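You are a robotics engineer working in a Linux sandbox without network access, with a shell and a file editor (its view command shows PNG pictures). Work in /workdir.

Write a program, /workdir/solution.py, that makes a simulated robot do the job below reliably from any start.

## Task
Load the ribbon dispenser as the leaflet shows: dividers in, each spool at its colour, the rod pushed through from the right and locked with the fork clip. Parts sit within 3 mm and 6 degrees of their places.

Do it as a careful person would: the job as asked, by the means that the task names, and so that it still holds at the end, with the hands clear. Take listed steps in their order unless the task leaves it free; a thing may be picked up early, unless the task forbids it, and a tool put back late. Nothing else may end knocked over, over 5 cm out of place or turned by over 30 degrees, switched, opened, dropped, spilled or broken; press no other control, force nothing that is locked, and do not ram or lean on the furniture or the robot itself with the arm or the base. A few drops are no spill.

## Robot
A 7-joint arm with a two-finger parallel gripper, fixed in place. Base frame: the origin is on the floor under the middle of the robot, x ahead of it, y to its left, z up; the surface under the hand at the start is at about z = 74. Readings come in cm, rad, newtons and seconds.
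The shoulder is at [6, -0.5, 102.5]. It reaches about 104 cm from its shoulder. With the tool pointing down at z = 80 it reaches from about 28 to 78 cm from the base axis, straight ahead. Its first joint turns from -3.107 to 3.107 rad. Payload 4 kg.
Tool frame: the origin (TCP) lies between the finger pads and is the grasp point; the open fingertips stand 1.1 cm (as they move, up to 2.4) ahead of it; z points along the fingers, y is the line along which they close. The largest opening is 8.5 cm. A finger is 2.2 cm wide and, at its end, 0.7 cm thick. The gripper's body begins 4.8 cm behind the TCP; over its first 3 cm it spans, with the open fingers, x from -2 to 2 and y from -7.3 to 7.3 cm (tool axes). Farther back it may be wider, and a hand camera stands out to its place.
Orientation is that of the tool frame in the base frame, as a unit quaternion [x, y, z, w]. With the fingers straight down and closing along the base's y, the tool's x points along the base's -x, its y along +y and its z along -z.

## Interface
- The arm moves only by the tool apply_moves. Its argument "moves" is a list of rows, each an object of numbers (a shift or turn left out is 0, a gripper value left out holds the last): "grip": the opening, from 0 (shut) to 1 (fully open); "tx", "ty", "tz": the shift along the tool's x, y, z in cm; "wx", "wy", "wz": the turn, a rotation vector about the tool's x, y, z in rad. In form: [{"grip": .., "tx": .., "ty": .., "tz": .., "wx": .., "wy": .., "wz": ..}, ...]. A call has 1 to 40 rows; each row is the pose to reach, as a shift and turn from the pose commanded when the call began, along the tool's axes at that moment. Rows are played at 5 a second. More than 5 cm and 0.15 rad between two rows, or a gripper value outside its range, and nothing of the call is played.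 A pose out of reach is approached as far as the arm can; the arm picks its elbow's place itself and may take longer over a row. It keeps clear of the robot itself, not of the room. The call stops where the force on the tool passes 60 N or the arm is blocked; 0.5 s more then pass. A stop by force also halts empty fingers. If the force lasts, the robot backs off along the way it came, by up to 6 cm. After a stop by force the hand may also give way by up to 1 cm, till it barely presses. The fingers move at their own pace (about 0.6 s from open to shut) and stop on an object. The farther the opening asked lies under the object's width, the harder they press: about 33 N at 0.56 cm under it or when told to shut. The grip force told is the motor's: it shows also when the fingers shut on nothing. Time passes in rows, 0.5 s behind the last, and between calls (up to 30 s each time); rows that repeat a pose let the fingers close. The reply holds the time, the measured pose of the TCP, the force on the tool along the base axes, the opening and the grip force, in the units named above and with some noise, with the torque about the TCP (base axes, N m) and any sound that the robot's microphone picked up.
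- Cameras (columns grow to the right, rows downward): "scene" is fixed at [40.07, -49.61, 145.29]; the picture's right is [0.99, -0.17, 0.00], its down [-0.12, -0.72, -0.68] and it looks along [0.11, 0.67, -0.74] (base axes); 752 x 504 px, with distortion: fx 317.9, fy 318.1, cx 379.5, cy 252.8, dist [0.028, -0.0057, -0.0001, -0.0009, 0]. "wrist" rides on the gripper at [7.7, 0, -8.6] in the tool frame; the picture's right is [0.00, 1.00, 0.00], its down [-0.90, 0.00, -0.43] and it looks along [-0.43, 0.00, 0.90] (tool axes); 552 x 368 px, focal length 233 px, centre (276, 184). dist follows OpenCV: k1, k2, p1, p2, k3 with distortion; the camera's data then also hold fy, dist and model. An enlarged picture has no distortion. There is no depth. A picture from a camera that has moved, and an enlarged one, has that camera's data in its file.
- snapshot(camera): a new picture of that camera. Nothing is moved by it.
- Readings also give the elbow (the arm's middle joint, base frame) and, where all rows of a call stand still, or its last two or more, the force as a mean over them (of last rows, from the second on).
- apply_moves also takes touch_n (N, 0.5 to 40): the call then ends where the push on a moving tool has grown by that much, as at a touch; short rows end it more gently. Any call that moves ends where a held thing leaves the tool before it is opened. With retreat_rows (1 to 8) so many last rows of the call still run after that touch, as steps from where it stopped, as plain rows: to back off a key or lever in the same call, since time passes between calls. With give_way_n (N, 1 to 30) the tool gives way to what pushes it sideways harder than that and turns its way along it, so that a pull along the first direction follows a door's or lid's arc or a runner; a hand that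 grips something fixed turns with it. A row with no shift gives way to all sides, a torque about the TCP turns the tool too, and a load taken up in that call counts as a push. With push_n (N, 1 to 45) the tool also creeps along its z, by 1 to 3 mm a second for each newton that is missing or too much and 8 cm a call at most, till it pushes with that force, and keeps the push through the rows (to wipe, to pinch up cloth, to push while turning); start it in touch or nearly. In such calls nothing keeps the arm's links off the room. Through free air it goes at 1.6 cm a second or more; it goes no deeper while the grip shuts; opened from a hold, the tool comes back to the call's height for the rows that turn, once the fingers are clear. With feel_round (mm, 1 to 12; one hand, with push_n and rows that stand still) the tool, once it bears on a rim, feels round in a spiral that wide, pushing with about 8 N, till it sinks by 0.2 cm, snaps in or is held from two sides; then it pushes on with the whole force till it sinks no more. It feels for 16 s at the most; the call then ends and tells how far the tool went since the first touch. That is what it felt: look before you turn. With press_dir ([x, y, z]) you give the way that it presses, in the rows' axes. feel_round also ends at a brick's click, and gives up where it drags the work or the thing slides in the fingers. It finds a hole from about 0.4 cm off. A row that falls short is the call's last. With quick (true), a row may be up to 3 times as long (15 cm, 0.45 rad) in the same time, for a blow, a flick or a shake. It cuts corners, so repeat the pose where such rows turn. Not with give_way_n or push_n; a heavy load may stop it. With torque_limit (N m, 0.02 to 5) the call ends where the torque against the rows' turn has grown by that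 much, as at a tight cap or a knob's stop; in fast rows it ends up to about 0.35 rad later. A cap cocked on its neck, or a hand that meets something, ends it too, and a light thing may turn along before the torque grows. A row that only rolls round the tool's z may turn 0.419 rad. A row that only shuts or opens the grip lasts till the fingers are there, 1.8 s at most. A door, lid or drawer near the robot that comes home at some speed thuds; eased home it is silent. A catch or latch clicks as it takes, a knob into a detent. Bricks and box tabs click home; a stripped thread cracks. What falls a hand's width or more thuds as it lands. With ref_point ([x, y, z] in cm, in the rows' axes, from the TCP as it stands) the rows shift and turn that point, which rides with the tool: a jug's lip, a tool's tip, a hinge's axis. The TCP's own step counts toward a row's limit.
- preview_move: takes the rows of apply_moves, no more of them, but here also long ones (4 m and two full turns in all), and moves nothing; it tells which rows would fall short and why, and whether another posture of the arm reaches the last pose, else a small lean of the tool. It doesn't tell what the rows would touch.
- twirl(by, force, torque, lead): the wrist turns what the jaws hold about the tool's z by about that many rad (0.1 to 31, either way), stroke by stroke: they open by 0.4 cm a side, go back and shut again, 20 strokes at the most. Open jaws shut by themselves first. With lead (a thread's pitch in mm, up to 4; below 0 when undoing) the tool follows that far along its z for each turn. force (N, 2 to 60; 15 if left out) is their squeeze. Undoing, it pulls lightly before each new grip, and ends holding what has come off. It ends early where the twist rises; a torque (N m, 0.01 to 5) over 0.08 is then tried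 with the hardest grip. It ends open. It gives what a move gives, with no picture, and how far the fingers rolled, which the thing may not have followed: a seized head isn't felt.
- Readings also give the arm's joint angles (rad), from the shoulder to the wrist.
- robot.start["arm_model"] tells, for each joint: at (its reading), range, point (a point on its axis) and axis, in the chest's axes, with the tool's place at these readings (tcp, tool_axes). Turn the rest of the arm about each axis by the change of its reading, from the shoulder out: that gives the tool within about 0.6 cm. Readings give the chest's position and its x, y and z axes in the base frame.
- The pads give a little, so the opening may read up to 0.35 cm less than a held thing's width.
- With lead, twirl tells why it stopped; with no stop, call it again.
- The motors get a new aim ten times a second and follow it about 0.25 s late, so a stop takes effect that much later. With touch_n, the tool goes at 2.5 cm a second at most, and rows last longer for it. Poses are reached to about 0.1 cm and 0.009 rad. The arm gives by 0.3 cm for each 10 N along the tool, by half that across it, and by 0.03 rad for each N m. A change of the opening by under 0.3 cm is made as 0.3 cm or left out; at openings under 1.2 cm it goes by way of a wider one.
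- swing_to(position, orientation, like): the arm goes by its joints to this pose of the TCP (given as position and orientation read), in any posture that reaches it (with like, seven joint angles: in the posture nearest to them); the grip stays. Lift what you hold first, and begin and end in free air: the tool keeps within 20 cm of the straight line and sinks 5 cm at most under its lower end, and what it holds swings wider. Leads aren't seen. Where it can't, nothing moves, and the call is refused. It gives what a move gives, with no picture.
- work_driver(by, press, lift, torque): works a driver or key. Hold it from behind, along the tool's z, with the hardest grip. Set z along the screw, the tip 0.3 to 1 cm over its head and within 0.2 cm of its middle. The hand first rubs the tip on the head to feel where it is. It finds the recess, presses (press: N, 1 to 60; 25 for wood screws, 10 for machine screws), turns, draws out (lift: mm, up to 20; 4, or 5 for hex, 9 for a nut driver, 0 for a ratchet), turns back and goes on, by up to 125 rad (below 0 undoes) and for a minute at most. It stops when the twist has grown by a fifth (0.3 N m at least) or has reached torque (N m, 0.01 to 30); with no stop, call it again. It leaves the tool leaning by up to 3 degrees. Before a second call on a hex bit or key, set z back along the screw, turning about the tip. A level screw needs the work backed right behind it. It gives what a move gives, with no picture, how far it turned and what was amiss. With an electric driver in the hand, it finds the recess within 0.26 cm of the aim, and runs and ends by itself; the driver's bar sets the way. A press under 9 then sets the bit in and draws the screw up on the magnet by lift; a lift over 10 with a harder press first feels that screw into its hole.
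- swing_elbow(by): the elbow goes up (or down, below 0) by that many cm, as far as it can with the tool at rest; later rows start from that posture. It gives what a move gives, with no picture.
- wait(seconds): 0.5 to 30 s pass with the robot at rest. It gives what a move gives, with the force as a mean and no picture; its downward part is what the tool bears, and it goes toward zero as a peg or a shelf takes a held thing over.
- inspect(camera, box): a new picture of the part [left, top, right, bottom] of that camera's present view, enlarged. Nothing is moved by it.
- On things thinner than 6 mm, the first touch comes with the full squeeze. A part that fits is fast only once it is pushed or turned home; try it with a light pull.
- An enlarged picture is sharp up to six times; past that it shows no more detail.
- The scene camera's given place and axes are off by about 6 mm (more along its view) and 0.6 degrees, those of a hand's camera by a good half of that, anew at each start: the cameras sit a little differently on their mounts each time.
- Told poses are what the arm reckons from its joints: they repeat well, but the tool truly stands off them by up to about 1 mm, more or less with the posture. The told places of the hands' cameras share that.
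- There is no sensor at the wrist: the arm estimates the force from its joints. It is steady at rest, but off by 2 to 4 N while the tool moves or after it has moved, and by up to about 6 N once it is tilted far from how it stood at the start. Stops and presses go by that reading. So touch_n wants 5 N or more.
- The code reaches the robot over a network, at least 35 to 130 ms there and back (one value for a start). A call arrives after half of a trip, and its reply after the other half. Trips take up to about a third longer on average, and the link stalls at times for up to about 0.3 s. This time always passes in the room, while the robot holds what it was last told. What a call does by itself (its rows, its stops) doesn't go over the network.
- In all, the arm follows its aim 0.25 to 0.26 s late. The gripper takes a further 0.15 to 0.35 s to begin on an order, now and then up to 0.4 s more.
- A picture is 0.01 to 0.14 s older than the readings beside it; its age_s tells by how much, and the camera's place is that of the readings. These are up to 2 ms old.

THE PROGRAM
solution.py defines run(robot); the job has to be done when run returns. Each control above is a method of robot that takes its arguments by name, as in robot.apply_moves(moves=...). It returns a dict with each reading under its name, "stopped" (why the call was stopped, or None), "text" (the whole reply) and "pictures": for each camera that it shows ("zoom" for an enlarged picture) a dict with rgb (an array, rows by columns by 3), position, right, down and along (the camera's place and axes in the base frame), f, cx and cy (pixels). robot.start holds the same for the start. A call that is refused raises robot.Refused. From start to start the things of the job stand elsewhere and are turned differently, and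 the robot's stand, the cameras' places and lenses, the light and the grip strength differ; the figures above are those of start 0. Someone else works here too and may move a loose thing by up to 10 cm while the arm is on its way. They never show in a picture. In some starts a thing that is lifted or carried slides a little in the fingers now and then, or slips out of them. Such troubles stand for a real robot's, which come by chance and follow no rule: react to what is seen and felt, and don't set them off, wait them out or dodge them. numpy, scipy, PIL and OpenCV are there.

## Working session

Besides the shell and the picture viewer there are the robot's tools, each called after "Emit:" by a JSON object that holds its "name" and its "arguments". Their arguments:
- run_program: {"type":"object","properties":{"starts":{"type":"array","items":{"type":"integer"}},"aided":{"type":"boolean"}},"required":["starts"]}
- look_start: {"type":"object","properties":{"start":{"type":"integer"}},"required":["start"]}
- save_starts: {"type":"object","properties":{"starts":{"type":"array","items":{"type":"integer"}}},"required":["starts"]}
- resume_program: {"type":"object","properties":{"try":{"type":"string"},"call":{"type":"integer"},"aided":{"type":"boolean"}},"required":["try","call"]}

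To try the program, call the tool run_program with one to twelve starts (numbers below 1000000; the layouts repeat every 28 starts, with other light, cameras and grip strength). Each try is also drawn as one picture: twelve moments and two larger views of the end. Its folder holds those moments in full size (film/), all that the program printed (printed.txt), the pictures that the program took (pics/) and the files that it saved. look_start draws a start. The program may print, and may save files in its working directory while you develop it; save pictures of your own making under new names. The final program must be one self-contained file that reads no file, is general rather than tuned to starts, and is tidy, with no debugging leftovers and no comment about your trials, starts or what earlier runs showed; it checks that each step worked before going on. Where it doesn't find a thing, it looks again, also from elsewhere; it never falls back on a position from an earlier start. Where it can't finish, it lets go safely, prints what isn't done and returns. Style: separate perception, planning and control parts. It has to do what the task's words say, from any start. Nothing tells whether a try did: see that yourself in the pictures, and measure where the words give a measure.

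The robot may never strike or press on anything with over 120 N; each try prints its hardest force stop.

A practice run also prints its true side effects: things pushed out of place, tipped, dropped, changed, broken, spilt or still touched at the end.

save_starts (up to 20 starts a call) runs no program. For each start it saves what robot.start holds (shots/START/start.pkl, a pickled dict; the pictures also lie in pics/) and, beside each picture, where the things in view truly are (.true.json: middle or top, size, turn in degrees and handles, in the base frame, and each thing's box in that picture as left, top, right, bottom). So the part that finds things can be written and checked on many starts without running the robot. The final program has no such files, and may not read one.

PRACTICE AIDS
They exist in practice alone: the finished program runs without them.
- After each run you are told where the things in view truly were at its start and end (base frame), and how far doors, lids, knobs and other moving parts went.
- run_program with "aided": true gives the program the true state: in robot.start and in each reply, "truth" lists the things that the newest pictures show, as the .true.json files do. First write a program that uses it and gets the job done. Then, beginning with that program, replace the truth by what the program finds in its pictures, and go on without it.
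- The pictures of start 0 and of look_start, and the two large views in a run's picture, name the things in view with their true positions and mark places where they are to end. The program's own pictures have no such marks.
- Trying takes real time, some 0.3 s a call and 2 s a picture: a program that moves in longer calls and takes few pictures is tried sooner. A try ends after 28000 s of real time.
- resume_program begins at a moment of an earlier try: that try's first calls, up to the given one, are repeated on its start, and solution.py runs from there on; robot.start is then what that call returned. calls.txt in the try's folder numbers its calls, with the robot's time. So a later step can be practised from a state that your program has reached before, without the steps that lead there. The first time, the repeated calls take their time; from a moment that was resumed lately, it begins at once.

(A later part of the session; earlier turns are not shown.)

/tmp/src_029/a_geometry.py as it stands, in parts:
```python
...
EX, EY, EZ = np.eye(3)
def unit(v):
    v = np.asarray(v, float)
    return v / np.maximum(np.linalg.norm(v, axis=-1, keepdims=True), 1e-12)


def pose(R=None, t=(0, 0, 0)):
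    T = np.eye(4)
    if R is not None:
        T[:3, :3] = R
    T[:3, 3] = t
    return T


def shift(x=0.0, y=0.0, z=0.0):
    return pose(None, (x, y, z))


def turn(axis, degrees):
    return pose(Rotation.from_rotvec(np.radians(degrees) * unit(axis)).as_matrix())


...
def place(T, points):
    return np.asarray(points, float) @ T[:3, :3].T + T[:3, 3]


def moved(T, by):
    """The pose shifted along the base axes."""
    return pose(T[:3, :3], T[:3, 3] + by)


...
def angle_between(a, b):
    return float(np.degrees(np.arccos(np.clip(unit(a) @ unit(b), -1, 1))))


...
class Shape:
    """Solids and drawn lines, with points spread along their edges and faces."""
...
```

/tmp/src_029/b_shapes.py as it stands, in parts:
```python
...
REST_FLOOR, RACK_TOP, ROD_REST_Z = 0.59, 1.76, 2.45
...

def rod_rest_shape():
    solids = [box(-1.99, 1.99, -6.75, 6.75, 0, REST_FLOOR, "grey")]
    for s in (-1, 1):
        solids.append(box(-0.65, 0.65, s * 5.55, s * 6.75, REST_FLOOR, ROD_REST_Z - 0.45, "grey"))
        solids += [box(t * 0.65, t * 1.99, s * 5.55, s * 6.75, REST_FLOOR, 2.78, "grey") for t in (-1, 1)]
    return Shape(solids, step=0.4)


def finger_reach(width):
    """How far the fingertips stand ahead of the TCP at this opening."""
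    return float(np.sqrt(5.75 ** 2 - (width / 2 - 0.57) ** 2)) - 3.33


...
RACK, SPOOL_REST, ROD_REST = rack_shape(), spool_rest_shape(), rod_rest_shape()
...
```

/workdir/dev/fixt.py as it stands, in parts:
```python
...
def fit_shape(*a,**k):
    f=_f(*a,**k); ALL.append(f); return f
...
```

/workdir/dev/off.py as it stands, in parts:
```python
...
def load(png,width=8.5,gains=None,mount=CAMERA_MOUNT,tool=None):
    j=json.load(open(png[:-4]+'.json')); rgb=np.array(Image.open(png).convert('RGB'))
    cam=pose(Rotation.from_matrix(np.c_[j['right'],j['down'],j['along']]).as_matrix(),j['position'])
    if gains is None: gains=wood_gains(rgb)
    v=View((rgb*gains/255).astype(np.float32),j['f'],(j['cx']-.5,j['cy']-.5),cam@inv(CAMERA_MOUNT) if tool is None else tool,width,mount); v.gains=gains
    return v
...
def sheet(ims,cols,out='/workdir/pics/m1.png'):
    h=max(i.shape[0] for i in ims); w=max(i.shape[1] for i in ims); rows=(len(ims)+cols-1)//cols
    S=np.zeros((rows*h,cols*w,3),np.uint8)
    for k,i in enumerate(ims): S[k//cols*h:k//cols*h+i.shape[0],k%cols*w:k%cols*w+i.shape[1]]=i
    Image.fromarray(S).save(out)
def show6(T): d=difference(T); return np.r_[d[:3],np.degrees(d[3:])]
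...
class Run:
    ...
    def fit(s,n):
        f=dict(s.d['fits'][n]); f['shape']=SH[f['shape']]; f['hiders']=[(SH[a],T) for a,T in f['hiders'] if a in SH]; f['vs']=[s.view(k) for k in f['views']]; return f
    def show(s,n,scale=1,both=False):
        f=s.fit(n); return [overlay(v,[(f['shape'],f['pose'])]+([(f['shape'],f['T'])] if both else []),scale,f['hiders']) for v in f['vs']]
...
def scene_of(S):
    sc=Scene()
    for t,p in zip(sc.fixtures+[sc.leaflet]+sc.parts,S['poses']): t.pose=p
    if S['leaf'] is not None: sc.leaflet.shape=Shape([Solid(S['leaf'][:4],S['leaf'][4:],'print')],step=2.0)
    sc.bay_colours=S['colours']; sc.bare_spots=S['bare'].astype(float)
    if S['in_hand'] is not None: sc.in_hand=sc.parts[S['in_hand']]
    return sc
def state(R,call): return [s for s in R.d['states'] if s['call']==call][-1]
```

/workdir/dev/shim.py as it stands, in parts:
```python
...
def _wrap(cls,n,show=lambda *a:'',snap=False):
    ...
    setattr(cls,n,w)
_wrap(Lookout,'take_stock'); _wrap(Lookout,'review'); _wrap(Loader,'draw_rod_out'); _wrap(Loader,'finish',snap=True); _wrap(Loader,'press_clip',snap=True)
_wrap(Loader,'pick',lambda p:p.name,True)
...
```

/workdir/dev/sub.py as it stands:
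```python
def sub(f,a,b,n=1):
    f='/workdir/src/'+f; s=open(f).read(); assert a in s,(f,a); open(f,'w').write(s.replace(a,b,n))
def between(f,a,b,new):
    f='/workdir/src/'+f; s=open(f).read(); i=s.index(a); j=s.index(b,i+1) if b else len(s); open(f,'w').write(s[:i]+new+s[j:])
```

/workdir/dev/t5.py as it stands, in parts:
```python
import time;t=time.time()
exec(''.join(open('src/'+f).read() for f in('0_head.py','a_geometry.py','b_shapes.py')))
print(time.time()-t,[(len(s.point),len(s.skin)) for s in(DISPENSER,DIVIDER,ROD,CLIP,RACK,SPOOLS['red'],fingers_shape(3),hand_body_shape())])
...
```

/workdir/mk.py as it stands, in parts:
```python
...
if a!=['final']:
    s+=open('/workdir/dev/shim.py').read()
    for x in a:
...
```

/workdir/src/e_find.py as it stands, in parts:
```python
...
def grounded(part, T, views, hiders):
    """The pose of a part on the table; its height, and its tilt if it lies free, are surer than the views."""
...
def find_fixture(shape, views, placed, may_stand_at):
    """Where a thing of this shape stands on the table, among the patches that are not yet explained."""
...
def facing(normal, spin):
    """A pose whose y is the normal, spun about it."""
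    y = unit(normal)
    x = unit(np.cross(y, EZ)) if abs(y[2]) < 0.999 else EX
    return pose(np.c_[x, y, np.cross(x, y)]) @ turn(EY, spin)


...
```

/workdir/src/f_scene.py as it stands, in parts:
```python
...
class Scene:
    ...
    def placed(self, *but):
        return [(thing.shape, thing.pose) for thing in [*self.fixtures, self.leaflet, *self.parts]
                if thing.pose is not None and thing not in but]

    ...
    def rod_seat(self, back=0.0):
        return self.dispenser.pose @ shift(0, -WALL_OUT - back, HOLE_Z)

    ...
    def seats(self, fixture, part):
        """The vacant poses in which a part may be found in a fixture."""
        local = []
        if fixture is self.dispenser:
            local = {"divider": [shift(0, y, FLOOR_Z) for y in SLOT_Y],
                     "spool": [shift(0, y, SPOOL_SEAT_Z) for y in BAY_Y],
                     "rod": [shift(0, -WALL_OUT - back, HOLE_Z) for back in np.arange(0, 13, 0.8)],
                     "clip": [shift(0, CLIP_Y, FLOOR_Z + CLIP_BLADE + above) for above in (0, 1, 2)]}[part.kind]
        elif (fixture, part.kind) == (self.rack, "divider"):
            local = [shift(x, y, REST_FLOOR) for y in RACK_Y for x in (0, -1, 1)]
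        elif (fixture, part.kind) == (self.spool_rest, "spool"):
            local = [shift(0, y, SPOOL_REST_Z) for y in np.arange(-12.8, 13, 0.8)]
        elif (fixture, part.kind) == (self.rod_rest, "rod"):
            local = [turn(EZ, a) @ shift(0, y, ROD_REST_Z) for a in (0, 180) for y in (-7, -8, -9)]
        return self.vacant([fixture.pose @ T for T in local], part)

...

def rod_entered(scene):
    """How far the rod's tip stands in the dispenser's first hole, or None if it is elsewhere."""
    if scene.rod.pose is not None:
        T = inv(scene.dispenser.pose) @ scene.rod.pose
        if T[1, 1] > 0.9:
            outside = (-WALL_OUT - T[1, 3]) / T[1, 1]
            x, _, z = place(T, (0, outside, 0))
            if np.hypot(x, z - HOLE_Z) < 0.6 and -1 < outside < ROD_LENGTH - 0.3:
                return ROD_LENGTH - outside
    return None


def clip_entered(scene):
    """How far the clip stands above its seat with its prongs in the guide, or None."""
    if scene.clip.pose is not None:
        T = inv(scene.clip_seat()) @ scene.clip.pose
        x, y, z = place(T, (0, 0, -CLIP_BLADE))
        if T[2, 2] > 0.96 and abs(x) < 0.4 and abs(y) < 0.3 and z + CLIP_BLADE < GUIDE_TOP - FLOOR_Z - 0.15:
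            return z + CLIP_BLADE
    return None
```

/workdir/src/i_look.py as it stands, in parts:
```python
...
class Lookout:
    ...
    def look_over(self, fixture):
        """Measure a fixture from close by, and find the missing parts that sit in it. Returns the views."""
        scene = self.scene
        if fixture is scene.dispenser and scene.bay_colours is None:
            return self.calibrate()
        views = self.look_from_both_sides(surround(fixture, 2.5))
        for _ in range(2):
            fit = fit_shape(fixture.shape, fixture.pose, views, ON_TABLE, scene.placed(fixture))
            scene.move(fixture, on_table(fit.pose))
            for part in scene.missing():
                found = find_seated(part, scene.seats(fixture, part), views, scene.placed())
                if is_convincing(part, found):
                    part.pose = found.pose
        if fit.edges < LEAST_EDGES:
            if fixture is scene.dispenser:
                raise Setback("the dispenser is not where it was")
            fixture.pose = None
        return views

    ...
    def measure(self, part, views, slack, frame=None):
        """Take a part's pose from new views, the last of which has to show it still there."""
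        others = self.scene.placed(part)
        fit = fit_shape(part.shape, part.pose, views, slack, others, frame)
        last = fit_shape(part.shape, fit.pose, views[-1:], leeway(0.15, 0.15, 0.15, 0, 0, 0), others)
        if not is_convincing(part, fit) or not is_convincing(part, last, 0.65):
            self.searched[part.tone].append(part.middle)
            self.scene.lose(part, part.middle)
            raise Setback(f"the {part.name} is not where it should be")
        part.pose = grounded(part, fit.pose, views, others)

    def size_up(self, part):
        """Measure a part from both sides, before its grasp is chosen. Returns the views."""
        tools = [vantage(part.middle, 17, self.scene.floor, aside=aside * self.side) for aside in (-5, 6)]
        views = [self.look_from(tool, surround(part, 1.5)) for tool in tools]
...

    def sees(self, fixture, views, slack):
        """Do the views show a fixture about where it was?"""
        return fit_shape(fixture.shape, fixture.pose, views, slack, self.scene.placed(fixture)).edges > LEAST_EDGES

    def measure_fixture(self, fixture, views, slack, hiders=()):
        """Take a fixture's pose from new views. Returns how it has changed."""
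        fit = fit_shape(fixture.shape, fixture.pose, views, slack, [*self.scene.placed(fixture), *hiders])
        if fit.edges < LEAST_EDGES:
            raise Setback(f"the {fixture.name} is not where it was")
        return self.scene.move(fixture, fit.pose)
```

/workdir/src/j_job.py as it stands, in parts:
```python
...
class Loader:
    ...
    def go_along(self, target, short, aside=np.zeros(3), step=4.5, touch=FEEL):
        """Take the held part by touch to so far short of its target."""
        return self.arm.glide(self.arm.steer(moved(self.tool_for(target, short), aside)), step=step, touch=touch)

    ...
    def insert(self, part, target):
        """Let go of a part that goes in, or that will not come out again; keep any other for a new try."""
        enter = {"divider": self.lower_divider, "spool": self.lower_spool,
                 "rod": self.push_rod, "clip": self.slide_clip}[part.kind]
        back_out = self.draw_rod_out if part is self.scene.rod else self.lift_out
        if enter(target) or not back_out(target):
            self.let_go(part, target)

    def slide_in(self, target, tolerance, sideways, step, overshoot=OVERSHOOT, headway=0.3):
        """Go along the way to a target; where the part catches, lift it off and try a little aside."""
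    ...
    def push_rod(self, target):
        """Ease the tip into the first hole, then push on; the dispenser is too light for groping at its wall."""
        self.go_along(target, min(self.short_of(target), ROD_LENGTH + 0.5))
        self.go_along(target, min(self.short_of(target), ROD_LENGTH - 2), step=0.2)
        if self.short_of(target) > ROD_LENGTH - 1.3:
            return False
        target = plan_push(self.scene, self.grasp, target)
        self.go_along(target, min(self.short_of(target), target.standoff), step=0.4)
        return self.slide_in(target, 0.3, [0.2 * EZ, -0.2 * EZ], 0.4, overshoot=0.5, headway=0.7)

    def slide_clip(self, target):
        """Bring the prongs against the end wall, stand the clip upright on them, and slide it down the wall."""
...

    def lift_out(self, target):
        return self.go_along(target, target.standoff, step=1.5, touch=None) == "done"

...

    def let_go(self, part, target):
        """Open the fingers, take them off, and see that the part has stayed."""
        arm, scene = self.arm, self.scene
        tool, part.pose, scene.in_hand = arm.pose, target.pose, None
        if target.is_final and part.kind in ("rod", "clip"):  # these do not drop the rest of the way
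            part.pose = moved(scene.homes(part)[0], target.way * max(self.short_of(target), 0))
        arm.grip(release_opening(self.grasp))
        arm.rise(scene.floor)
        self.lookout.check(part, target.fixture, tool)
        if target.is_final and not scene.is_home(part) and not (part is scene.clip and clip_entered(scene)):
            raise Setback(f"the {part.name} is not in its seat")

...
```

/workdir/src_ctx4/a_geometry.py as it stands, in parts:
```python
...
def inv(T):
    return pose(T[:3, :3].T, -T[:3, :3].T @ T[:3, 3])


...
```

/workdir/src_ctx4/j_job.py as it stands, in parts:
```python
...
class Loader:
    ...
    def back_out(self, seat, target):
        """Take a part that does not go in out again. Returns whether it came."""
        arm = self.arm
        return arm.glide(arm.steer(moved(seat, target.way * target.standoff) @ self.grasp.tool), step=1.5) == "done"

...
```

```bash
cd /workdir; cp -r src /tmp/src_032; grep -n "def facing(" -A8 src/*.py; grep -n "rod_entered\|\.sees(\|LIGHT" src/*.py; python3 - <<'E'
exec(open('dev/sub.py').read())
J='src/j_job.py'
sub(J,'''        back_out = self.draw_rod_out if part is self.scene.rod else self.lift_out
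        if enter(target) or not back_out(target):''','''        if enter(target) or not self.back_out(target):''')
sub(J,'''        """Ease the tip into the first hole, then push on; the dispenser is too light for groping at its wall."""''',
'''        """Ease the tip into the first hole and push on; once in, its groove would hook if it were drawn back."""''')
sub(J,'''        return self.slide_in(target, 0.3, [0.2 * EZ, -0.2 * EZ], 0.4, overshoot=0.5, headway=0.7)
''','''        self.slide_in(target, 0.3, [0.2 * EZ, -0.2 * EZ], 0.4, overshoot=0.5, headway=0.7)
        return True
''')
s=open(J).read()
a=s.index('    def lift_out('); b=s.index('    def let_go(')
s=s[:a]+'''    def back_out(self, target):
        return self.go_along(target, target.standoff, step=1.5, touch=None) == "done"

'''+s[b:]
open(J,'w').write(s)
I='src/i_look.py'
s=open(I).read()
a=s.index('    def sees('); b=s.index('    def measure_fixture(')
s=s[:a]+s[b:]
s=s.replace('''        part.pose = grounded(part, fit.pose, views, others)

    def size_up''','''        part.pose = grounded(part, fit.pose, views, others)
        if part is self.scene.rod and rod_entered(self.scene):
            part.pose = threaded_pose(self.scene)

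    def size_up''')
open(I,'w').write(s)
F='src/f_scene.py'
s=open(F).read()
a=s.index('def rod_entered('); b=s.index('def clip_entered(')
s=s[:a]+'''def rod_entered(scene):
    """Does the rod reach into the dispenser's first wall? It may hang there by its tip, at a slope."""
    T = inv(scene.dispenser.pose) @ scene.rod.pose
    outside = (-WALL_OUT - T[1, 3]) / max(T[1, 1], 0.9)
    x, _, z = place(T, (0, outside, 0))
    return T[1, 1] > 0.9 and abs(x) < 1.2 and z < WALL_TOP and -1 < outside < ROD_LENGTH - 0.3


def threaded_pose(scene):
    """The pose of a rod that has entered: far out, the hole tells its slope better than pictures do."""
    knob = shift(y=-KNOB_LENGTH / 2)
    start = (scene.rod.pose @ knob)[:3, 3]
    to_hole = scene.rod_seat()[:3, 3] - start
    if np.linalg.norm(to_hole) < 8:
        return scene.rod.pose
    return moved(facing(unit(to_hole), 0), start) @ inv(knob)


'''+s[b:]
open(F,'w').write(s)
sub('dev/shim.py'," _wrap(Loader,'draw_rod_out');"," _wrap(Loader,'back_out');")
E
python3 - <<'E'
exec(open('/workdir/dev/off.py').read())
R=Run('032_start355')
print([(s['tag'],s['call']) for s in R.d['states'] if s['call']>220][:20])
sc=scene_of(state(R,382)); print(show6(sc.rod.pose),rod_entered(sc)); T=threaded_pose(sc); print(show6(T), T[:3,1], sc.rod.pose[:3,1])
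sc.rod.pose=T; print(rod_entered(sc))
E
```

```text
src/e_find.py:314:def facing(normal, spin):
src/e_find.py-315-    """A pose whose y is the normal, spun about it."""
src/e_find.py-316-    y = unit(normal)
src/e_find.py-317-    x = unit(np.cross(y, EZ)) if abs(y[2]) < 0.999 else EX
src/e_find.py-318-    return pose(np.c_[x, y, np.cross(x, y)]) @ turn(EY, spin)
src/e_find.py-319-
src/e_find.py-320-
src/e_find.py-321-def directions(elevation, count, sweep=360):
src/e_find.py-322-    e, a = np.radians(elevation), np.radians(np.arange(count) * sweep / count)
src/f_scene.py:141:def rod_entered(scene):
src/j_job.py:9:LIGHT = 5  # N, the lightest touch that it tells at all
src/j_job.py:76:        tool, threaded = part.pose @ tool, part is scene.rod and rod_entered(scene)
src/j_job.py:195:        self.go_along(target, depth + 0.7, 0.1 * outward, step=0.15, touch=LIGHT)
src/j_job.py:210:            if self.go_along(target, target.standoff, aside, step=0.3, touch=LIGHT) == "done":
src/j_job.py:214:        return self.short_of(target) > ROD_LENGTH and self.lookout.sees(target.fixture, [view], END_ON)
[('pick', 227), ('plan', 231), ('put', 238), ('put', 260), ('put', 289), ('pick', 382), ('plan', 386), ('finish', 545)]
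[ 59.4  -19.57  75.85   0.55   2.78  -6.48] NoneTraceback (most recent call last):
  File "<stdin>", line 3, in <module>
  File "<string>", line 2, in sub
FileNotFoundError: [Errno 2] No such file or directory: '/workdir/src/src/j_job.py'
Traceback (most recent call last):
  File "<stdin>", line 4, in <module>
NameError: name 'threaded_pose' is not defined
```

```bash
cd /workdir; cat dev/sub.py; sed -n 8,58p src/a_geometry.py; python3 - <<'E'
exec(open('dev/sub.py').read())
J='j_job.py'
sub(J,'''        back_out = self.draw_rod_out if part is self.scene.rod else self.lift_out
        if enter(target) or not back_out(target):''','''        if enter(target) or not self.back_out(target):''')
sub(J,'''        """Ease the tip into the first hole, then push on; the dispenser is too light for groping at its wall."""''',
'''        """Ease the tip into the first hole and push on; once in, its groove would hook if it were drawn back."""''')
sub(J,'''        return self.slide_in(target, 0.3, [0.2 * EZ, -0.2 * EZ], 0.4, overshoot=0.5, headway=0.7)
''','''        self.slide_in(target, 0.3, [0.2 * EZ, -0.2 * EZ], 0.4, overshoot=0.5, headway=0.7)
        return True
''')
J='src/j_job.py'
s=open(J).read()
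a=s.index('    def lift_out('); b=s.index('    def let_go(')
s=s[:a]+'''    def back_out(self, target):
        return self.go_along(target, target.standoff, step=1.5, touch=None) == "done"

'''+s[b:]
open(J,'w').write(s)
I='src/i_look.py'
s=open(I).read()
a=s.index('    def sees('); b=s.index('    def measure_fixture(')
s=s[:a]+s[b:]
s=s.replace('''        part.pose = grounded(part, fit.pose, views, others)

    def size_up''','''        part.pose = grounded(part, fit.pose, views, others)
        if part is self.scene.rod and rod_entered(self.scene):
            part.pose = threaded_pose(self.scene)

    def size_up''')
open(I,'w').write(s)
F='src/f_scene.py'
s=open(F).read()
a=s.index('def rod_entered('); b=s.index('def clip_entered(')
s=s[:a]+'''def rod_entered(scene):
    """Does the rod reach into the dispenser's first wall? It may hang there by its tip, at a slope."""
    T = inv(scene.dispenser.pose) @ scene.rod.pose
    if T[1, 1] < 0.9:
        return False
    outside = (-WALL_OUT - T[1, 3]) / T[1, 1]
    x, _, z = place(T, (0, outside, 0))
    return abs(x) < 1.2 and z < WALL_TOP and -1 < outside < ROD_LENGTH - 0.3


def threaded_pose(scene):
    """The pose of a rod that has entered: while it stands far out, the hole tells its slope better than pictures."""
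    T = scene.rod.pose
    knob = place(T, (0, -KNOB_LENGTH / 2, 0))
    along, to_hole = T[:3, 1], scene.rod_seat()[:3, 3] - knob
    if np.linalg.norm(to_hole) < 8:
        return T
    return shift(*knob) @ turn(np.cross(along, to_hole), angle_between(along, to_hole)) @ shift(*-knob) @ T


'''+s[b:]
open(F,'w').write(s)
s=open('dev/shim.py').read(); s=s.replace(" _wrap(Loader,'draw_rod_out');"," _wrap(Loader,'back_out');"); open('dev/shim.py','w').write(s)
E
python3 - <<'E'
exec(open('/workdir/dev/off.py').read())
R=Run('032_start355')
sc=scene_of(state(R,382)); print(show6(sc.rod.pose),rod_entered(sc)); T=threaded_pose(sc); print(show6(T), T[:3,1], sc.rod.pose[:3,1])
sc.rod.pose=T; print(rod_entered(sc), show6(threaded_pose(sc)))
E
python3 mk.py resume=032_start355:382
```

```text
def sub(f,a,b,n=1):
    f='/workdir/src/'+f; s=open(f).read(); assert a in s,(f,a); open(f,'w').write(s.replace(a,b,n))
def between(f,a,b,new):
    f='/workdir/src/'+f; s=open(f).read(); i=s.index(a); j=s.index(b,i+1) if b else len(s); open(f,'w').write(s[:i]+new+s[j:])
def unit(v):
    v = np.asarray(v, float)
    return v / np.maximum(np.linalg.norm(v, axis=-1, keepdims=True), 1e-12)


def pose(R=None, t=(0, 0, 0)):
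    T = np.eye(4)
    if R is not None:
        T[:3, :3] = R
    T[:3, 3] = t
    return T


def shift(x=0.0, y=0.0, z=0.0):
    return pose(None, (x, y, z))


def turn(axis, degrees):
    return pose(Rotation.from_rotvec(np.radians(degrees) * unit(axis)).as_matrix())


def nudge(v):
    """The pose of a shift (first three numbers) and a rotation vector."""
    return pose(Rotation.from_rotvec(v[3:]).as_matrix(), v[:3])


def difference(T):
    """The inverse of nudge."""
    return np.r_[T[:3, 3], Rotation.from_matrix(T[:3, :3]).as_rotvec()]


def place(T, points):
    return np.asarray(points, float) @ T[:3, :3].T + T[:3, 3]


def moved(T, by):
    """The pose shifted along the base axes."""
    return pose(T[:3, :3], T[:3, 3] + by)


def raised(T, by):
    return moved(T, by * EZ)


def angle_between(a, b):
    return float(np.degrees(np.arccos(np.clip(unit(a) @ unit(b), -1, 1))))


def heading(v):
    return float(np.degrees(np.arctan2(v[1], v[0])))

[ 59.4  -19.57  75.85   0.55   2.78  -6.48] True
[ 59.38 -19.58  76.01   7.63   2.38  -5.79] [0.1  0.99 0.13] [0.11 0.99 0.01]
True [ 59.38 -19.58  76.01   7.63   2.38  -5.79]
```

Emit:
{"name": "resume_program", "arguments": {"try": "032_start355", "call": 382}}

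```text
start 355: the program ran to its end; ended at 701 s after 46 calls; force stops 0; side effects: none; picture: runs/034_start355/film.png
truly, at the start (base frame, cm): white ribbon dispenser middle [61.8, 3.7, 76.9], turned -96.0 degrees; red ribbon spool middle [42.5, 3.4, 77.1], turned 166.0 degrees; yellow ribbon spool middle [46.3, 19.1, 77.1], turned 166.0 degrees; green ribbon spool middle [41.2, -1.8, 77.1], turned 166.0 degrees; blue ribbon spool middle [45.0, 13.9, 77.1], turned 166.0 degrees; pink ribbon spool middle [43.7, 8.6, 77.1], turned 166.0 degrees; black divider middle [73.6, 7.5, 77.3], turned -90.0 degrees; black divider middle [73.6, 3.0, 77.3], turned -90.0 degrees; black divider middle [73.6, -1.5, 77.3], turned -90.0 degrees; black divider middle [73.6, -6.0, 77.3], turned -90.0 degrees; orange fork clip middle [68.0, 20.3, 74.5], turned 170.0 degrees; spindle rod middle [58.8, -21.1, 76.5], turned 14.0 degrees; spool rest middle [43.7, 8.6, 74.6], turned -104.0 degrees; blue sweet roll middle [40.8, 62.0, 77.8], turned -90.0 degrees; pink sweet roll middle [49.8, 62.0, 77.8], turned -90.0 degrees; yellow sweet roll middle [40.8, 68.0, 77.8], turned -90.0 degrees
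truly, at the end (base frame, cm): white ribbon dispenser middle [61.8, 3.7, 76.9], turned -96.0 degrees; red ribbon spool middle [62.4, 9.1, 78.0], turned 174.0 degrees; yellow ribbon spool middle [62.1, 6.2, 78.0], turned 174.0 degrees; green ribbon spool middle [61.8, 3.5, 78.0], turned 174.0 degrees; blue ribbon spool middle [61.5, 0.5, 78.0], turned 174.0 degrees; pink ribbon spool middle [61.2, -2.4, 78.0], turned -6.0 degrees; black divider middle [61.3, -0.9, 78.2], turned -96.0 degrees; black divider middle [61.6, 2.0, 78.2], turned -96.0 degrees; black divider middle [61.9, 4.9, 78.2], turned -96.0 degrees; black divider middle [62.2, 7.7, 78.2], turned -96.0 degrees; orange fork clip middle [62.5, 11.4, 78.7], turned 84.0 degrees; spindle rod middle [61.8, 3.2, 78.0], turned 174.0 degrees; divider rest middle [73.6, 3.0, 74.9], turned -90.0 degrees; leaflet middle [88.2, -2.0, 87.3], turned -90.0 degrees; spool rest middle [43.7, 8.6, 74.6], turned -104.0 degrees; rod rest middle [58.6, -20.0, 75.4], turned -76.0 degrees
The dispenser is loaded and locked.
```

```bash
cd /workdir; grep -n "rod\|SETBACK\|take_stock" runs/032_start350/log.txt | cut -c1-140 | head -30; echo; grep -h "look_over rod_rest" runs/03[02]*/log.txt | sed 's/.* e0/e0/' | awk '{print $1}' | sort | uniq -c | head -14 | tr '\n' ' '; echo; grep -h "find_fixture rod_rest" runs/03[02]*/log.txt | sed 's/.* e0/e0/' | awk '{print $1}' | sort | uniq -c | head -14 | tr '\n' ' '
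```

```text
1:take_stock @1 t1 
6:   find_fixture rod_rest #69 [59.00 -29.79 73.97 | 0.0 0.0 151.1] e0.51 t0.83 s0.98
32:   fit#122 look_over rod_rest [11, 12] d [-0.85 0.67 -0.01 | 0.0 0.0 0.2] e0.37 t0.82 s1.00
33:   fit#123 look_over rod_rest [11, 12] d [-0.02 -0.00 -0.02 | 0.0 0.0 0.1] e0.37 t0.82 s1.00
34:   find_loose rod #144 [69.64 -6.64 82.70 | -1.8 -6.4 158.8] e0.26 t0.43 s1.00
35:   find_loose rod #158 [70.91 -1.09 76.37 | -0.5 -5.9 157.7] e0.23 t0.45 s1.00
36:   find_loose rod #165 [70.91 -1.09 76.37 | -0.5 -5.9 157.7] e0.23 t0.45 s1.00
104:   find_seated rod #225 [63.17 -16.81 77.84 | -0.2 0.1 0.1] e0.14 t0.44 s0.65
106:   find_seated rod #227 [63.19 -16.81 77.96 | -0.6 0.1 0.1] e0.14 t0.42 s0.67
190:SETBACK @239 the rod was not found
191:take_stock @240 t398 
195:   find_fixture rod_rest #353 [58.83 -31.88 74.01 | 0.0 0.0 151.1] e0.71 t0.92 s0.89
202:   fit#360 look_over rod_rest [96, 97] d [0.03 -0.09 -0.03 | 0.0 0.0 -0.1] e0.62 t0.87 s1.00
203:   find_seated rod #363 [54.95 -38.72 76.53 | -0.5 0.1 -28.9] e0.72 t0.93 s0.82
204:   fit#364 look_over rod_rest [96, 97] d [-0.00 0.00 -0.02 | 0.0 0.0 0.0] e0.65 t0.98 s0.68
206:pick @264 t437 rod
207:   fit#373 measure rod [100, 101] d [0.01 -0.02 -0.04 | -0.0 0.0 -0.1] e0.70 t0.91 s1.00
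208:   fit#374 measure rod [101] d [-0.00 -0.00 0.01 | -0.0 0.0 -0.0] e0.71 t0.90 s1.00
210:   fit#375 measure rod [100, 101, 102] d [-0.00 -0.01 -0.01 | -0.0 0.0 0.0] e0.69 t0.93 s1.00
211:   fit#376 measure rod [102] d [0.01 -0.03 -0.01 | -0.0 -0.0 0.0] e0.67 t0.95 s1.00
212:   fit#377 measure_held rod [103] d [0.06 -0.03 0.06 | -0.0 -1.0 -0.3] e0.71 t1.00 s1.00
213:   fit#378 fit_held_rod rod [103] d [0.00 -0.00 -0.00 | 0.0 0.0 -0.0] e0.71 t1.00 s1.00
214:   fit#379 fit_held_rod rod [103] d [0.00 -0.00 -0.00 | 0.0 0.0 -0.0] e0.71 t1.00 s1.00
215:put @275 t457 rod
216:   fit#380 measure_held rod [104, 105] d [0.03 0.01 -0.04 | 0.0 0.1 0.0] e0.71 t0.97 s0.50
217:   fit#381 fit_held_rod rod [104, 105] d [0.00 0.00 -0.00 | 0.0 0.0 0.0] e0.71 t0.97 s0.50
218:   fit#382 fit_held_rod rod [104, 105] d [0.00 0.00 -0.00 | 0.0 0.0 -0.0] e0.71 t0.97 s0.50
222:   fit#385 measure rod [106, 107] d [-0.02 0.09 -0.03 | 0.1 -0.0 -0.0] e0.74 t0.93 s0.81
223:   fit#386 measure rod [107] d [-0.02 -0.01 -0.05 | 0.0 -0.0 -0.0] e0.71 t0.94 s0.60

      1 e0.32       1 e0.33       2 e0.35       2 e0.36       4 e0.37       1 e0.38       3 e0.39       1 e0.40       4 e0.41       1 e0.42       1 e0.43       1 e0.44       1 e0.45       1 e0.47 
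      1 e0.51       1 e0.52       1 e0.53       2 e0.54       2 e0.56       3 e0.57       5 e0.58       5 e0.59       3 e0.60       4 e0.61       6 e0.62       2 e0.63       5 e0.65       4 e0.66 
```

```bash
cd /workdir; for f in runs/03[02]*/log.txt; do echo -n "$(echo $f | cut -c6-17) "; grep -m2 "look_over rod_rest" $f | sed 's/.* d //' | cut -c1-75 | tr '\n' ' '; echo; done; python3 -c "
exec(open('dev/off.py').read())
R=Run('032_start350')
sheet(R.show(69)+R.show(123)+R.show(364),2)
" && echo ok
```

```text
030_start130 [-0.11 0.32 -0.03 | 0.0 0.0 0.2] e0.58 t0.85 s1.00 [-0.01 0.00 -0.02 | 0.0 0.0 0.0] e0.60 t0.96 s0.72 
030_start203 [0.45 0.43 -0.02 | 0.0 0.0 -0.2] e0.61 t0.87 s1.00 [0.00 -0.00 -0.01 | 0.0 0.0 -0.0] e0.65 t0.98 s0.71 
030_start205 [-0.44 0.24 -0.01 | 0.0 0.0 0.4] e0.37 t0.82 s1.00 [-0.00 0.00 -0.03 | 0.0 0.0 -0.0] e0.38 t0.94 s0.69 
030_start207 [0.38 0.81 -0.09 | 0.0 0.0 -0.5] e0.59 t0.83 s1.00 [0.00 -0.00 -0.09 | 0.0 0.0 -0.0] e0.63 t0.98 s0.67 
030_start210 [-0.24 0.14 -0.06 | 0.0 0.0 0.2] e0.35 t0.84 s1.00 [0.01 -0.00 -0.06 | 0.0 0.0 0.3] e0.36 t0.93 s0.68 
030_start211 [0.07 -0.34 -0.03 | 0.0 0.0 0.5] e0.42 t0.81 s1.00 [-0.00 -0.00 -0.02 | 0.0 0.0 0.0] e0.44 t0.93 s0.68 
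030_start212 [-0.07 0.05 -0.04 | 0.0 0.0 0.1] e0.65 t0.85 s1.00 [0.00 -0.00 -0.04 | 0.0 0.0 0.0] e0.67 t0.95 s0.72 
030_start215 [0.20 -0.40 -0.04 | 0.0 0.0 0.6] e0.41 t0.87 s1.00 [0.01 -0.00 -0.04 | 0.0 0.0 0.0] e0.43 t0.92 s0.71 
030_start334 [0.31 -0.14 -0.07 | 0.0 0.0 -0.1] e0.60 t0.84 s1.00 [0.00 -0.00 -0.03 | 0.0 0.0 -0.0] e0.64 t0.98 s0.66 
030_start456 [0.16 0.23 -0.00 | 0.0 0.0 1.4] e0.37 t0.82 s1.00 [-0.00 0.00 -0.01 | 0.0 0.0 0.0] e0.39 t0.94 s0.68 
030_start701 [-0.16 -0.02 -0.07 | 0.0 0.0 -0.1] e0.65 t0.83 s1.00 [0.00 -0.00 -0.06 | 0.0 0.0 0.0] e0.68 t0.96 s0.71 
030_start912 [0.26 -0.33 0.00 | 0.0 0.0 -0.1] e0.64 t0.85 s1.00 [0.00 0.00 0.00 | 0.0 0.0 0.0] e0.66 t0.96 s0.71 
032_start338 [-0.22 -0.19 0.02 | 0.0 0.0 -0.3] e0.54 t0.83 s1.00 [0.00 0.00 0.02 | 0.0 0.0 -0.0] e0.57 t0.97 s0.68 
032_start339 [-0.14 -0.12 -0.02 | 0.0 0.0 0.0] e0.59 t0.80 s1.00 [0.00 -0.00 -0.03 | 0.0 0.0 -0.0] e0.62 t0.97 s0.67 
032_start344 [0.16 0.32 -0.02 | 0.0 0.0 -0.2] e0.60 t0.82 s1.00 [0.00 -0.00 -0.05 | 0.0 0.0 0.0] e0.64 t0.99 s0.67 
032_start347 [-0.10 -0.12 -0.04 | 0.0 0.0 0.8] e0.36 t0.81 s1.00 [0.00 0.00 -0.03 | 0.0 0.0 0.6] e0.35 t0.94 s0.68 
032_start348 [-0.04 -0.33 -0.04 | 0.0 0.0 0.5] e0.61 t0.80 s1.00 [0.00 0.00 -0.03 | 0.0 0.0 0.0] e0.64 t0.98 s0.67 
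032_start350 [-0.85 0.67 -0.01 | 0.0 0.0 0.2] e0.37 t0.82 s1.00 [-0.02 -0.00 -0.02 | 0.0 0.0 0.1] e0.37 t0.82 s1.00 
032_start353 [0.17 0.57 -0.08 | 0.0 0.0 -0.1] e0.62 t0.86 s1.00 [0.00 0.00 -0.10 | 0.0 0.0 0.0] e0.66 t0.98 s0.70 
032_start355 [-0.19 0.31 -0.02 | 0.0 0.0 0.6] e0.40 t0.83 s1.00 [-0.00 0.00 -0.02 | 0.0 0.0 0.1] e0.41 t0.94 s0.73 
032_start356 [-0.13 -0.34 -0.08 | 0.0 0.0 -0.0] e0.56 t0.85 s1.00 [0.00 -0.00 -0.04 | 0.0 0.0 0.0] e0.60 t0.97 s0.68 
032_start357 [-0.06 0.55 -0.03 | 0.0 0.0 0.0] e0.57 t0.83 s1.00 [0.00 -0.00 -0.02 | 0.0 0.0 -0.0] e0.61 t0.97 s0.67 
032_start358 [-0.18 -0.43 -0.09 | 0.0 0.0 0.2] e0.63 t0.83 s1.00 [-0.00 0.00 -0.09 | 0.0 0.0 0.0] e0.65 t0.94 s0.72 
032_start361 [-0.01 0.46 -0.06 | 0.0 0.0 -0.1] e0.55 t0.88 s1.00 [-0.00 0.00 -0.04 | 0.0 0.0 -0.0] e0.58 t0.98 s0.72 
ok
```

View /workdir/pics/m1.png

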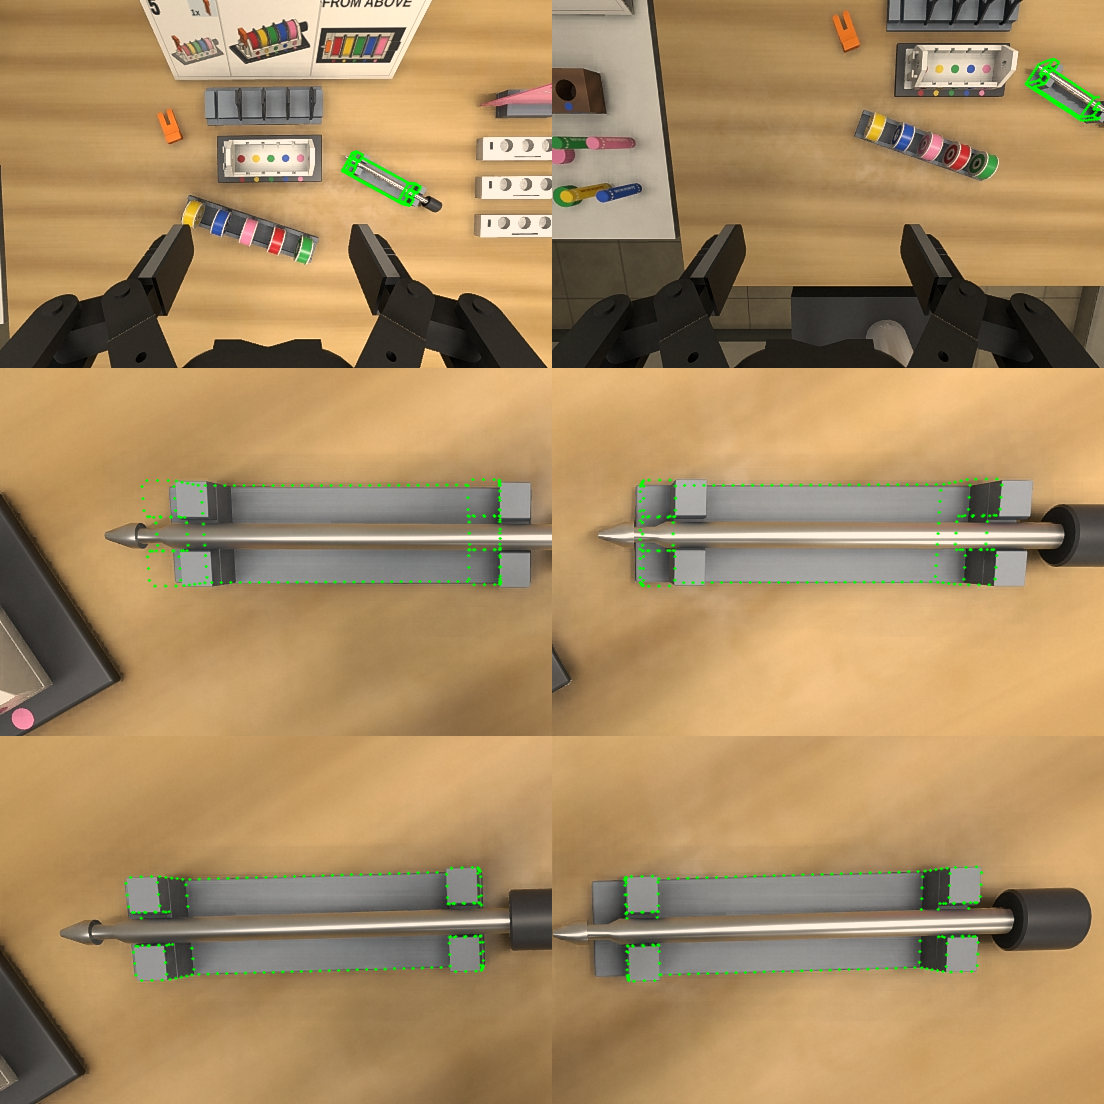

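```bash
cd /workdir; python3 - <<'E'
import json,glob
n=0
for f in sorted(glob.glob('shots/*/pics/*.true.json')):
    d=json.load(open(f)); L=d if isinstance(d,list) else d.get('things',d)
    for t in L:
        if 'rod' in str(t.get('name','')) and n<8: print(f[6:30],{k:v for k,v in t.items() if k!='box'}); n+=1
E
grep -n "def standing_poses" -A50 src/e_find.py | sed -n 1,62p; cat dev/fixt.py
```

```text
0/pics/000_scene.true.js {'name': 'spindle rod', 'centre': [45.3, -20.0, 76.5], 'size': [2.4, 2.4, 20.2], 'yaw': -32.0, 'tilt': 90, 'foot_top_z': [75.1, 77.8]}
0/pics/000_wrist.true.js {'name': 'spindle rod', 'centre': [45.3, -20.0, 76.5], 'size': [2.4, 2.4, 20.2], 'yaw': -32.0, 'tilt': 90, 'foot_top_z': [75.1, 77.8]}
1/pics/000_scene.true.js {'name': 'spindle rod', 'centre': [44.5, -21.1, 76.5], 'size': [2.4, 2.4, 20.2], 'yaw': -10.0, 'tilt': 90, 'foot_top_z': [75.1, 77.8]}
1/pics/000_wrist.true.js {'name': 'spindle rod', 'centre': [44.5, -21.1, 76.5], 'size': [2.4, 2.4, 20.2], 'yaw': -10.0, 'tilt': 90, 'foot_top_z': [75.1, 77.8]}
10/pics/000_scene.true.j {'name': 'spindle rod', 'centre': [44.5, -24.7, 76.5], 'size': [2.4, 2.4, 20.2], 'yaw': 26.0, 'tilt': 90, 'foot_top_z': [75.1, 77.8]}
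10/pics/000_scene.true.j {'name': 'rod rest', 'centre': [44.0, -23.7, 75.4], 'size': [15.0, 4.0, 2.8], 'yaw': -64.0, 'tilt': 0, 'foot_top_z': [74.0, 76.8]}
10/pics/000_wrist.true.j {'name': 'spindle rod', 'centre': [44.5, -24.7, 76.5], 'size': [2.4, 2.4, 20.2], 'yaw': 26.0, 'tilt': 90, 'foot_top_z': [75.1, 77.8]}
10/pics/000_wrist.true.j {'name': 'rod rest', 'centre': [44.0, -23.7, 75.4], 'size': [15.0, 4.0, 2.8], 'yaw': -64.0, 'tilt': 0, 'foot_top_z': [74.0, 76.8]}
144:def standing_poses(shape, matcher, near):
145-    """Poses in which a shape may stand on the table near a point, the likeliest first."""
146-    guesses = []
147-    for yaw in range(0, 180, 5):
148-        T = shift(near[0], near[1], TABLE_Z) @ turn(EZ, yaw)
149-        middle = place(T, shape.middle)
150-        score, pixel = matcher.best(shape, T)
151-        guesses.append((score, moved(T, matcher.view.at_height(pixel, middle[2]) - middle)))
152-    return [T for _, T in sorted(guesses, key=lambda guess: -guess[0])]
153-
154-
155-def find_fixture(shape, views, placed, may_stand_at):
156-    """Where a thing of this shape stands on the table, among the patches that are not yet explained."""
157-    guesses = []
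158-    for view in views:
159-        hidden = cover(view, placed, 0.3)
160-        for pixel, area in blobs(view, "mixed", hidden, 1.0):
161-            near = view.at_height(pixel, TABLE_Z + 1)
162-            if area > 15 and may_stand_at(near):
163-                matcher = Matcher(view, "mixed", near, min(3 + area / 25, 16), 3.0, hidden, hidden)
164-                guesses += distinct(shape, standing_poses(shape, matcher, near), 2, 1.5)
165-    fits = [fit_shape(shape, T, views, ON_TABLE, placed) for T in guesses if may_stand_at(T[:3, 3])]
166-    return max(fits, key=lambda fit: fit.edges * min(fit.tones, 0.5) * np.sqrt(fit.seen), default=Fit(None))
167-
168-
169-def gap_between(shape, T, U):
170-    """How far the corners of a shape in one pose lie from those in the other."""
171-    corners = shape.corners[::max(len(shape.corners) // 80, 1)]
172-    return np.linalg.norm(place(T, corners)[:, None] - place(U, shape.corners), axis=2).min(1).max()
173-
174-
175-def distinct(shape, poses, count, apart):
176-    kept = []
177-    for T in poses:
178-        if all(gap_between(shape, T, U) > apart for U in kept):
179-            kept.append(T)
180-            if len(kept) == count:
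181-                break
182-    return kept
183-
184-
185-def crossing(views, pixels, fallback):
186-    """The point nearest to the rays through these pixels."""
187-    A, b = 1e-3 * np.eye(3), 1e-3 * fallback
188-    for view, pixel in zip(views, pixels):
189-        ray = unit(view.at_height(pixel, TABLE_Z) - view.eye)
190-        across = np.eye(3) - np.outer(ray, ray)
191-        A, b = A + across, b + across @ view.eye
192-    return np.linalg.solve(A, b)
193-
194-
exec(open('/workdir/dev/off.py').read())
_f=fit_shape; ALL=[]
def fit_shape(*a,**k):
    f=_f(*a,**k); ALL.append(f); return f
out=[]
for d in sorted(glob.glob('/workdir/runs/02[4569]_*'))[int(sys.argv[1])::2]:
    R=Run(os.path.basename(d)); sc=scene_of(R.d['states'][-1]); sc0=scene_of(R.d['states'][0]); seen=set()
    for n,f in enumerate(R.d['fits']):
        key=(f['shape'],tuple(f['views']))
        if f['who']!='find_fixture' or key in seen: continue
        seen.add(key); F=R.fit(n)
        hid=F['hiders']+([] if sc.leaflet.pose is None else [(sc.leaflet.shape,sc.leaflet.pose)])
        ALL.clear(); t=time.process_time(); g=find_fixture(F["shape"],F["vs"],hid,sc.on_bench if f["shape"]=="dispenser" else sc.by_dispenser); t=time.process_time()-t
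        trues=[x.pose for s in (sc,sc0) for x in s.fixtures if x.shape is F['shape'] and x.pose is not None]
        ok=lambda a: any(gap_between(F['shape'],a.pose,T)<1.5 or gap_between(F['shape'],a.pose@turn(EZ,180),T)<1.5 for T in trues)
        if g.pose is None or not ok(g) or g.edges<0.42: print(os.path.basename(d),f['shape'],f['views'],g.pose is not None and ok(g),round(g.edges,2),round(g.tones,2))
        out.append((os.path.basename(d),f['shape'],f['views'],t,[(ok(a),a.edges,a.tones,a.seen,min([np.linalg.norm((a.pose-T)[:3,3]) for T in trues]+[99]),np.linalg.norm((a.pose-sc.dispenser.pose)[:2,3]) if f['shape']!='dispenser' else 0,a.pose[0,3],a.pose[1,3]) for a in ALL]))
pickle.dump(out,open(f'/tmp/fixt{sys.argv[1]}.pkl','wb'))
```

```bash
cd /workdir; python3 - <<'E'
exec(open('dev/sub.py').read())
between('b_shapes.py','def rod_rest_shape','def finger_reach','''def rod_rest_shape():
    solids = [box(-1.99, 1.99, -7.5, 7.5, 0, REST_FLOOR, "grey")]
    for a, b in ((-7.5, -6.3), (4.8, 6.0)):
        solids.append(box(-0.65, 0.65, a, b, REST_FLOOR, ROD_REST_Z - 0.45, "grey"))
        solids += [box(s * 0.65, s * 1.99, a, b, REST_FLOOR, 2.78, "grey") for s in (-1, 1)]
    return Shape(solids, step=0.4)


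''')
sub('f_scene.py','for y in (-7, -8, -9)]','for y in (-7.7, -8.7, -9.7)]')
sub('i_look.py','''        for _ in range(2):
            fit = fit_shape(fixture.shape, fixture.pose, views, ON_TABLE, scene.placed(fixture))
''','''        for turns in (0, 180) if fixture is scene.rod_rest else (0,), (0,):
            fit = max((fit_shape(fixture.shape, fixture.pose @ turn(EZ, a), views, ON_TABLE, scene.placed(fixture))
                       for a in turns), key=lambda fit: fit.edges)
''')
E
cat > dev/rrest.py <<'E'
exec(open('/workdir/dev/off.py').read())
for d in sorted(glob.glob('/workdir/runs/0[23][02469]_*'))[int(sys.argv[1])::2]:
    if not os.path.exists(d+'/dev.pkl') or os.path.basename(d)<'024': continue
    R=Run(os.path.basename(d)); sc=scene_of(R.d['states'][0])
    A=[n for n,f in enumerate(R.d['fits']) if f['who']=='find_fixture' and f['shape']=='rod_rest']
    B=[n for n,f in enumerate(R.d['fits']) if f['who']=='look_over' and f['shape']=='rod_rest']
    if not A or not B: print(d,'none'); continue
    F=R.fit(A[0]); G=R.fit(B[0])
    hid=F['hiders']+([] if sc.leaflet.pose is None else [(sc.leaflet.shape,sc.leaflet.pose)])
    g=find_fixture(ROD_REST,F['vs'],hid,sc.by_dispenser)
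    fits=[fit_shape(ROD_REST,g.pose@turn(EZ,a),G['vs'],ON_TABLE,G['hiders']) for a in (0,180)]
    b=max(fits,key=lambda f:f.edges); c=fit_shape(ROD_REST,b.pose,G['vs'],ON_TABLE,G['hiders'])
    rod=sc.rod.pose
    print(os.path.basename(d),'over %.2f'%g.edges,'close',[round(f.edges,2) for f in fits],'%.2f'%c.edges,'moved %.2f'%np.linalg.norm((c.pose-g.pose)[:3,3]),'rod',None if rod is None else place(inv(c.pose),rod[:3,3]).round(1),flush=True)
E
(python3 dev/rrest.py 0 > /tmp/r0 & python3 dev/rrest.py 1 > /tmp/r1; wait); cat /tmp/r0 /tmp/r1 | sort | cut -c1-110
```

```text
/workdir/runs/034_start355 none
024_start33 over 0.57 close [0.66, 0.44] 0.67 moved 0.77 rod [-0.1 -8.7  2.6]
024_start55 over 0.56 close [0.35, 0.56] 0.56 moved 0.19 rod [-0.1 -8.8  2.4]
024_start56 over 0.60 close [0.5, 0.32] 0.50 moved 0.46 rod [0.1 7.2 2.6]
024_start57 over 0.60 close [0.59, 0.41] 0.60 moved 0.20 rod [-0.1 -8.7  2.5]
024_start61 over 0.65 close [0.62, 0.42] 0.62 moved 0.29 rod [-0.1 -8.7  2.5]
024_start62 over 0.70 close [0.63, 0.43] 0.65 moved 0.24 rod [-0.1 -8.7  2.5]
026_start58 over 0.48 close [0.56, 0.37] 0.57 moved 0.75 rod [0.1 7.2 2.5]
026_start64 over 0.50 close [0.52, 0.36] 0.52 moved 0.62 rod [0.1 7.2 2.5]
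026_start66 over 0.68 close [0.62, 0.42] 0.64 moved 0.63 rod [-0.1 -8.7  2.5]
026_start68 over 0.58 close [0.51, 0.34] 0.51 moved 0.85 rod [0.  7.3 2.8]
026_start73 over 0.64 close [0.55, 0.35] 0.56 moved 0.54 rod [-0.1 -8.7  2.5]
026_start76 over 0.47 close [0.56, 0.34] 0.56 moved 0.61 rod [0.  7.2 2.6]
026_start77 over 0.66 close [0.38, 0.6] 0.60 moved 0.56 rod [-0.1 -8.7  2.5]
026_start78 over 0.71 close [0.68, 0.47] 0.68 moved 0.73 rod [-0.1 -8.7  2.6]
029_start102 over 0.62 close [0.54, 0.39] 0.55 moved 0.25 rod None
029_start107 over 0.67 close [0.55, 0.3] 0.57 moved 0.29 rod [-0.  -8.7  2.5]
029_start108 over 0.58 close [0.37, 0.62] 0.62 moved 0.33 rod [-0.1 -8.7  2.5]
029_start109 over 0.70 close [0.58, 0.41] 0.58 moved 0.07 rod [-0.1 -8.7  2.5]
029_start110 over 0.65 close [0.55, 0.37] 0.56 moved 0.32 rod [0.1 7.2 2.6]
029_start111 over 0.60 close [0.39, 0.64] 0.64 moved 0.34 rod [-0.1 -8.7  2.5]
029_start84 over 0.43 close [0.33, 0.53] 0.54 moved 0.18 rod [-0.1 -8.7  2.5]
029_start85 over 0.61 close [0.43, 0.6] 0.60 moved 0.62 rod [-0.1 -8.7  2.2]
029_start87 over 0.65 close [0.53, 0.35] 0.53 moved 0.38 rod [0.1 7.3 2.7]
029_start88 over 0.60 close [0.4, 0.58] 0.58 moved 0.19 rod [-0.1 -8.7  2.5]
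029_start89 over 0.64 close [0.65, 0.45] 0.65 moved 0.47 rod [-0.1 -8.7  2.5]
029_start97 over 0.69 close [0.56, 0.35] 0.56 moved 0.55 rod [-0.1 -8.7  2.5]
030_start130 over 0.67 close [0.55, 0.41] 0.55 moved 0.35 rod [-0.1 -8.7  2.4]
030_start203 over 0.56 close [0.57, 0.42] 0.58 moved 0.47 rod [-0.  -8.7  2.5]
030_start205 over 0.57 close [0.34, 0.59] 0.59 moved 0.41 rod [-0.1 -8.7  2.5]
030_start207 over 0.53 close [0.54, 0.57] 0.58 moved 0.76 rod [-0.  -8.7  2.5]
030_start210 over 0.62 close [0.53, 0.33] 0.54 moved 0.32 rod [0.  7.2 2.5]
030_start211 over 0.58 close [0.39, 0.64] 0.65 moved 0.46 rod [-0.1 -8.7  2.4]
030_start212 over 0.69 close [0.62, 0.43] 0.63 moved 0.11 rod [-0.1 -8.7  2.5]
030_start215 over 0.67 close [0.6, 0.37] 0.61 moved 0.40 rod [-0.1 -8.7  2.5]
030_start3341 over 0.61 close [0.36, 0.58] 0.58 moved 0.45 rod [-0.1 -8.7  2.5]
030_start4568 over 0.58 close [0.38, 0.54] 0.54 moved 0.20 rod [-0.  -8.7  2.8]
030_start7010 over 0.68 close [0.64, 0.44] 0.65 moved 0.19 rod [-0.1 -8.7  2.5]
030_start91243 over 0.68 close [0.61, 0.4] 0.61 moved 0.68 rod [-0.1 -8.7  2.6]
032_start338 over 0.66 close [0.5, 0.35] 0.50 moved 0.28 rod [0.  7.2 2. ]
032_start339 over 0.65 close [0.54, 0.37] 0.53 moved 0.17 rod [0.1 7.2 2.5]
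032_start344 over 0.60 close [0.55, 0.39] 0.55 moved 0.36 rod [0.  7.2 2.5]
032_start347 over 0.62 close [0.38, 0.6] 0.61 moved 0.42 rod [-0.  -8.7  2.9]
032_start348 over 0.58 close [0.57, 0.4] 0.57 moved 0.33 rod [0.1 7.2 2.5]
032_start350 over 0.55 close [0.56, 0.57] 0.57 moved 1.10 rod None
032_start353 over 0.64 close [0.59, 0.38] 0.59 moved 0.59 rod [-0.1 -8.8  2.5]
032_start355 over 0.66 close [0.56, 0.36] 0.56 moved 0.43 rod [-0.1 -8.7  2.5]
032_start356 over 0.59 close [0.52, 0.32] 0.52 moved 0.37 rod [0.  7.2 2.5]
032_start357 over 0.54 close [0.36, 0.55] 0.55 moved 0.41 rod [-0.1 -8.7  2.5]
032_start358 over 0.72 close [0.62, 0.41] 0.64 moved 0.49 rod [-0.1 -8.8  2.5]
032_start361 over 0.61 close [0.51, 0.34] 0.51 moved 0.44 rod [-0.1 -8.7  2.5]
```

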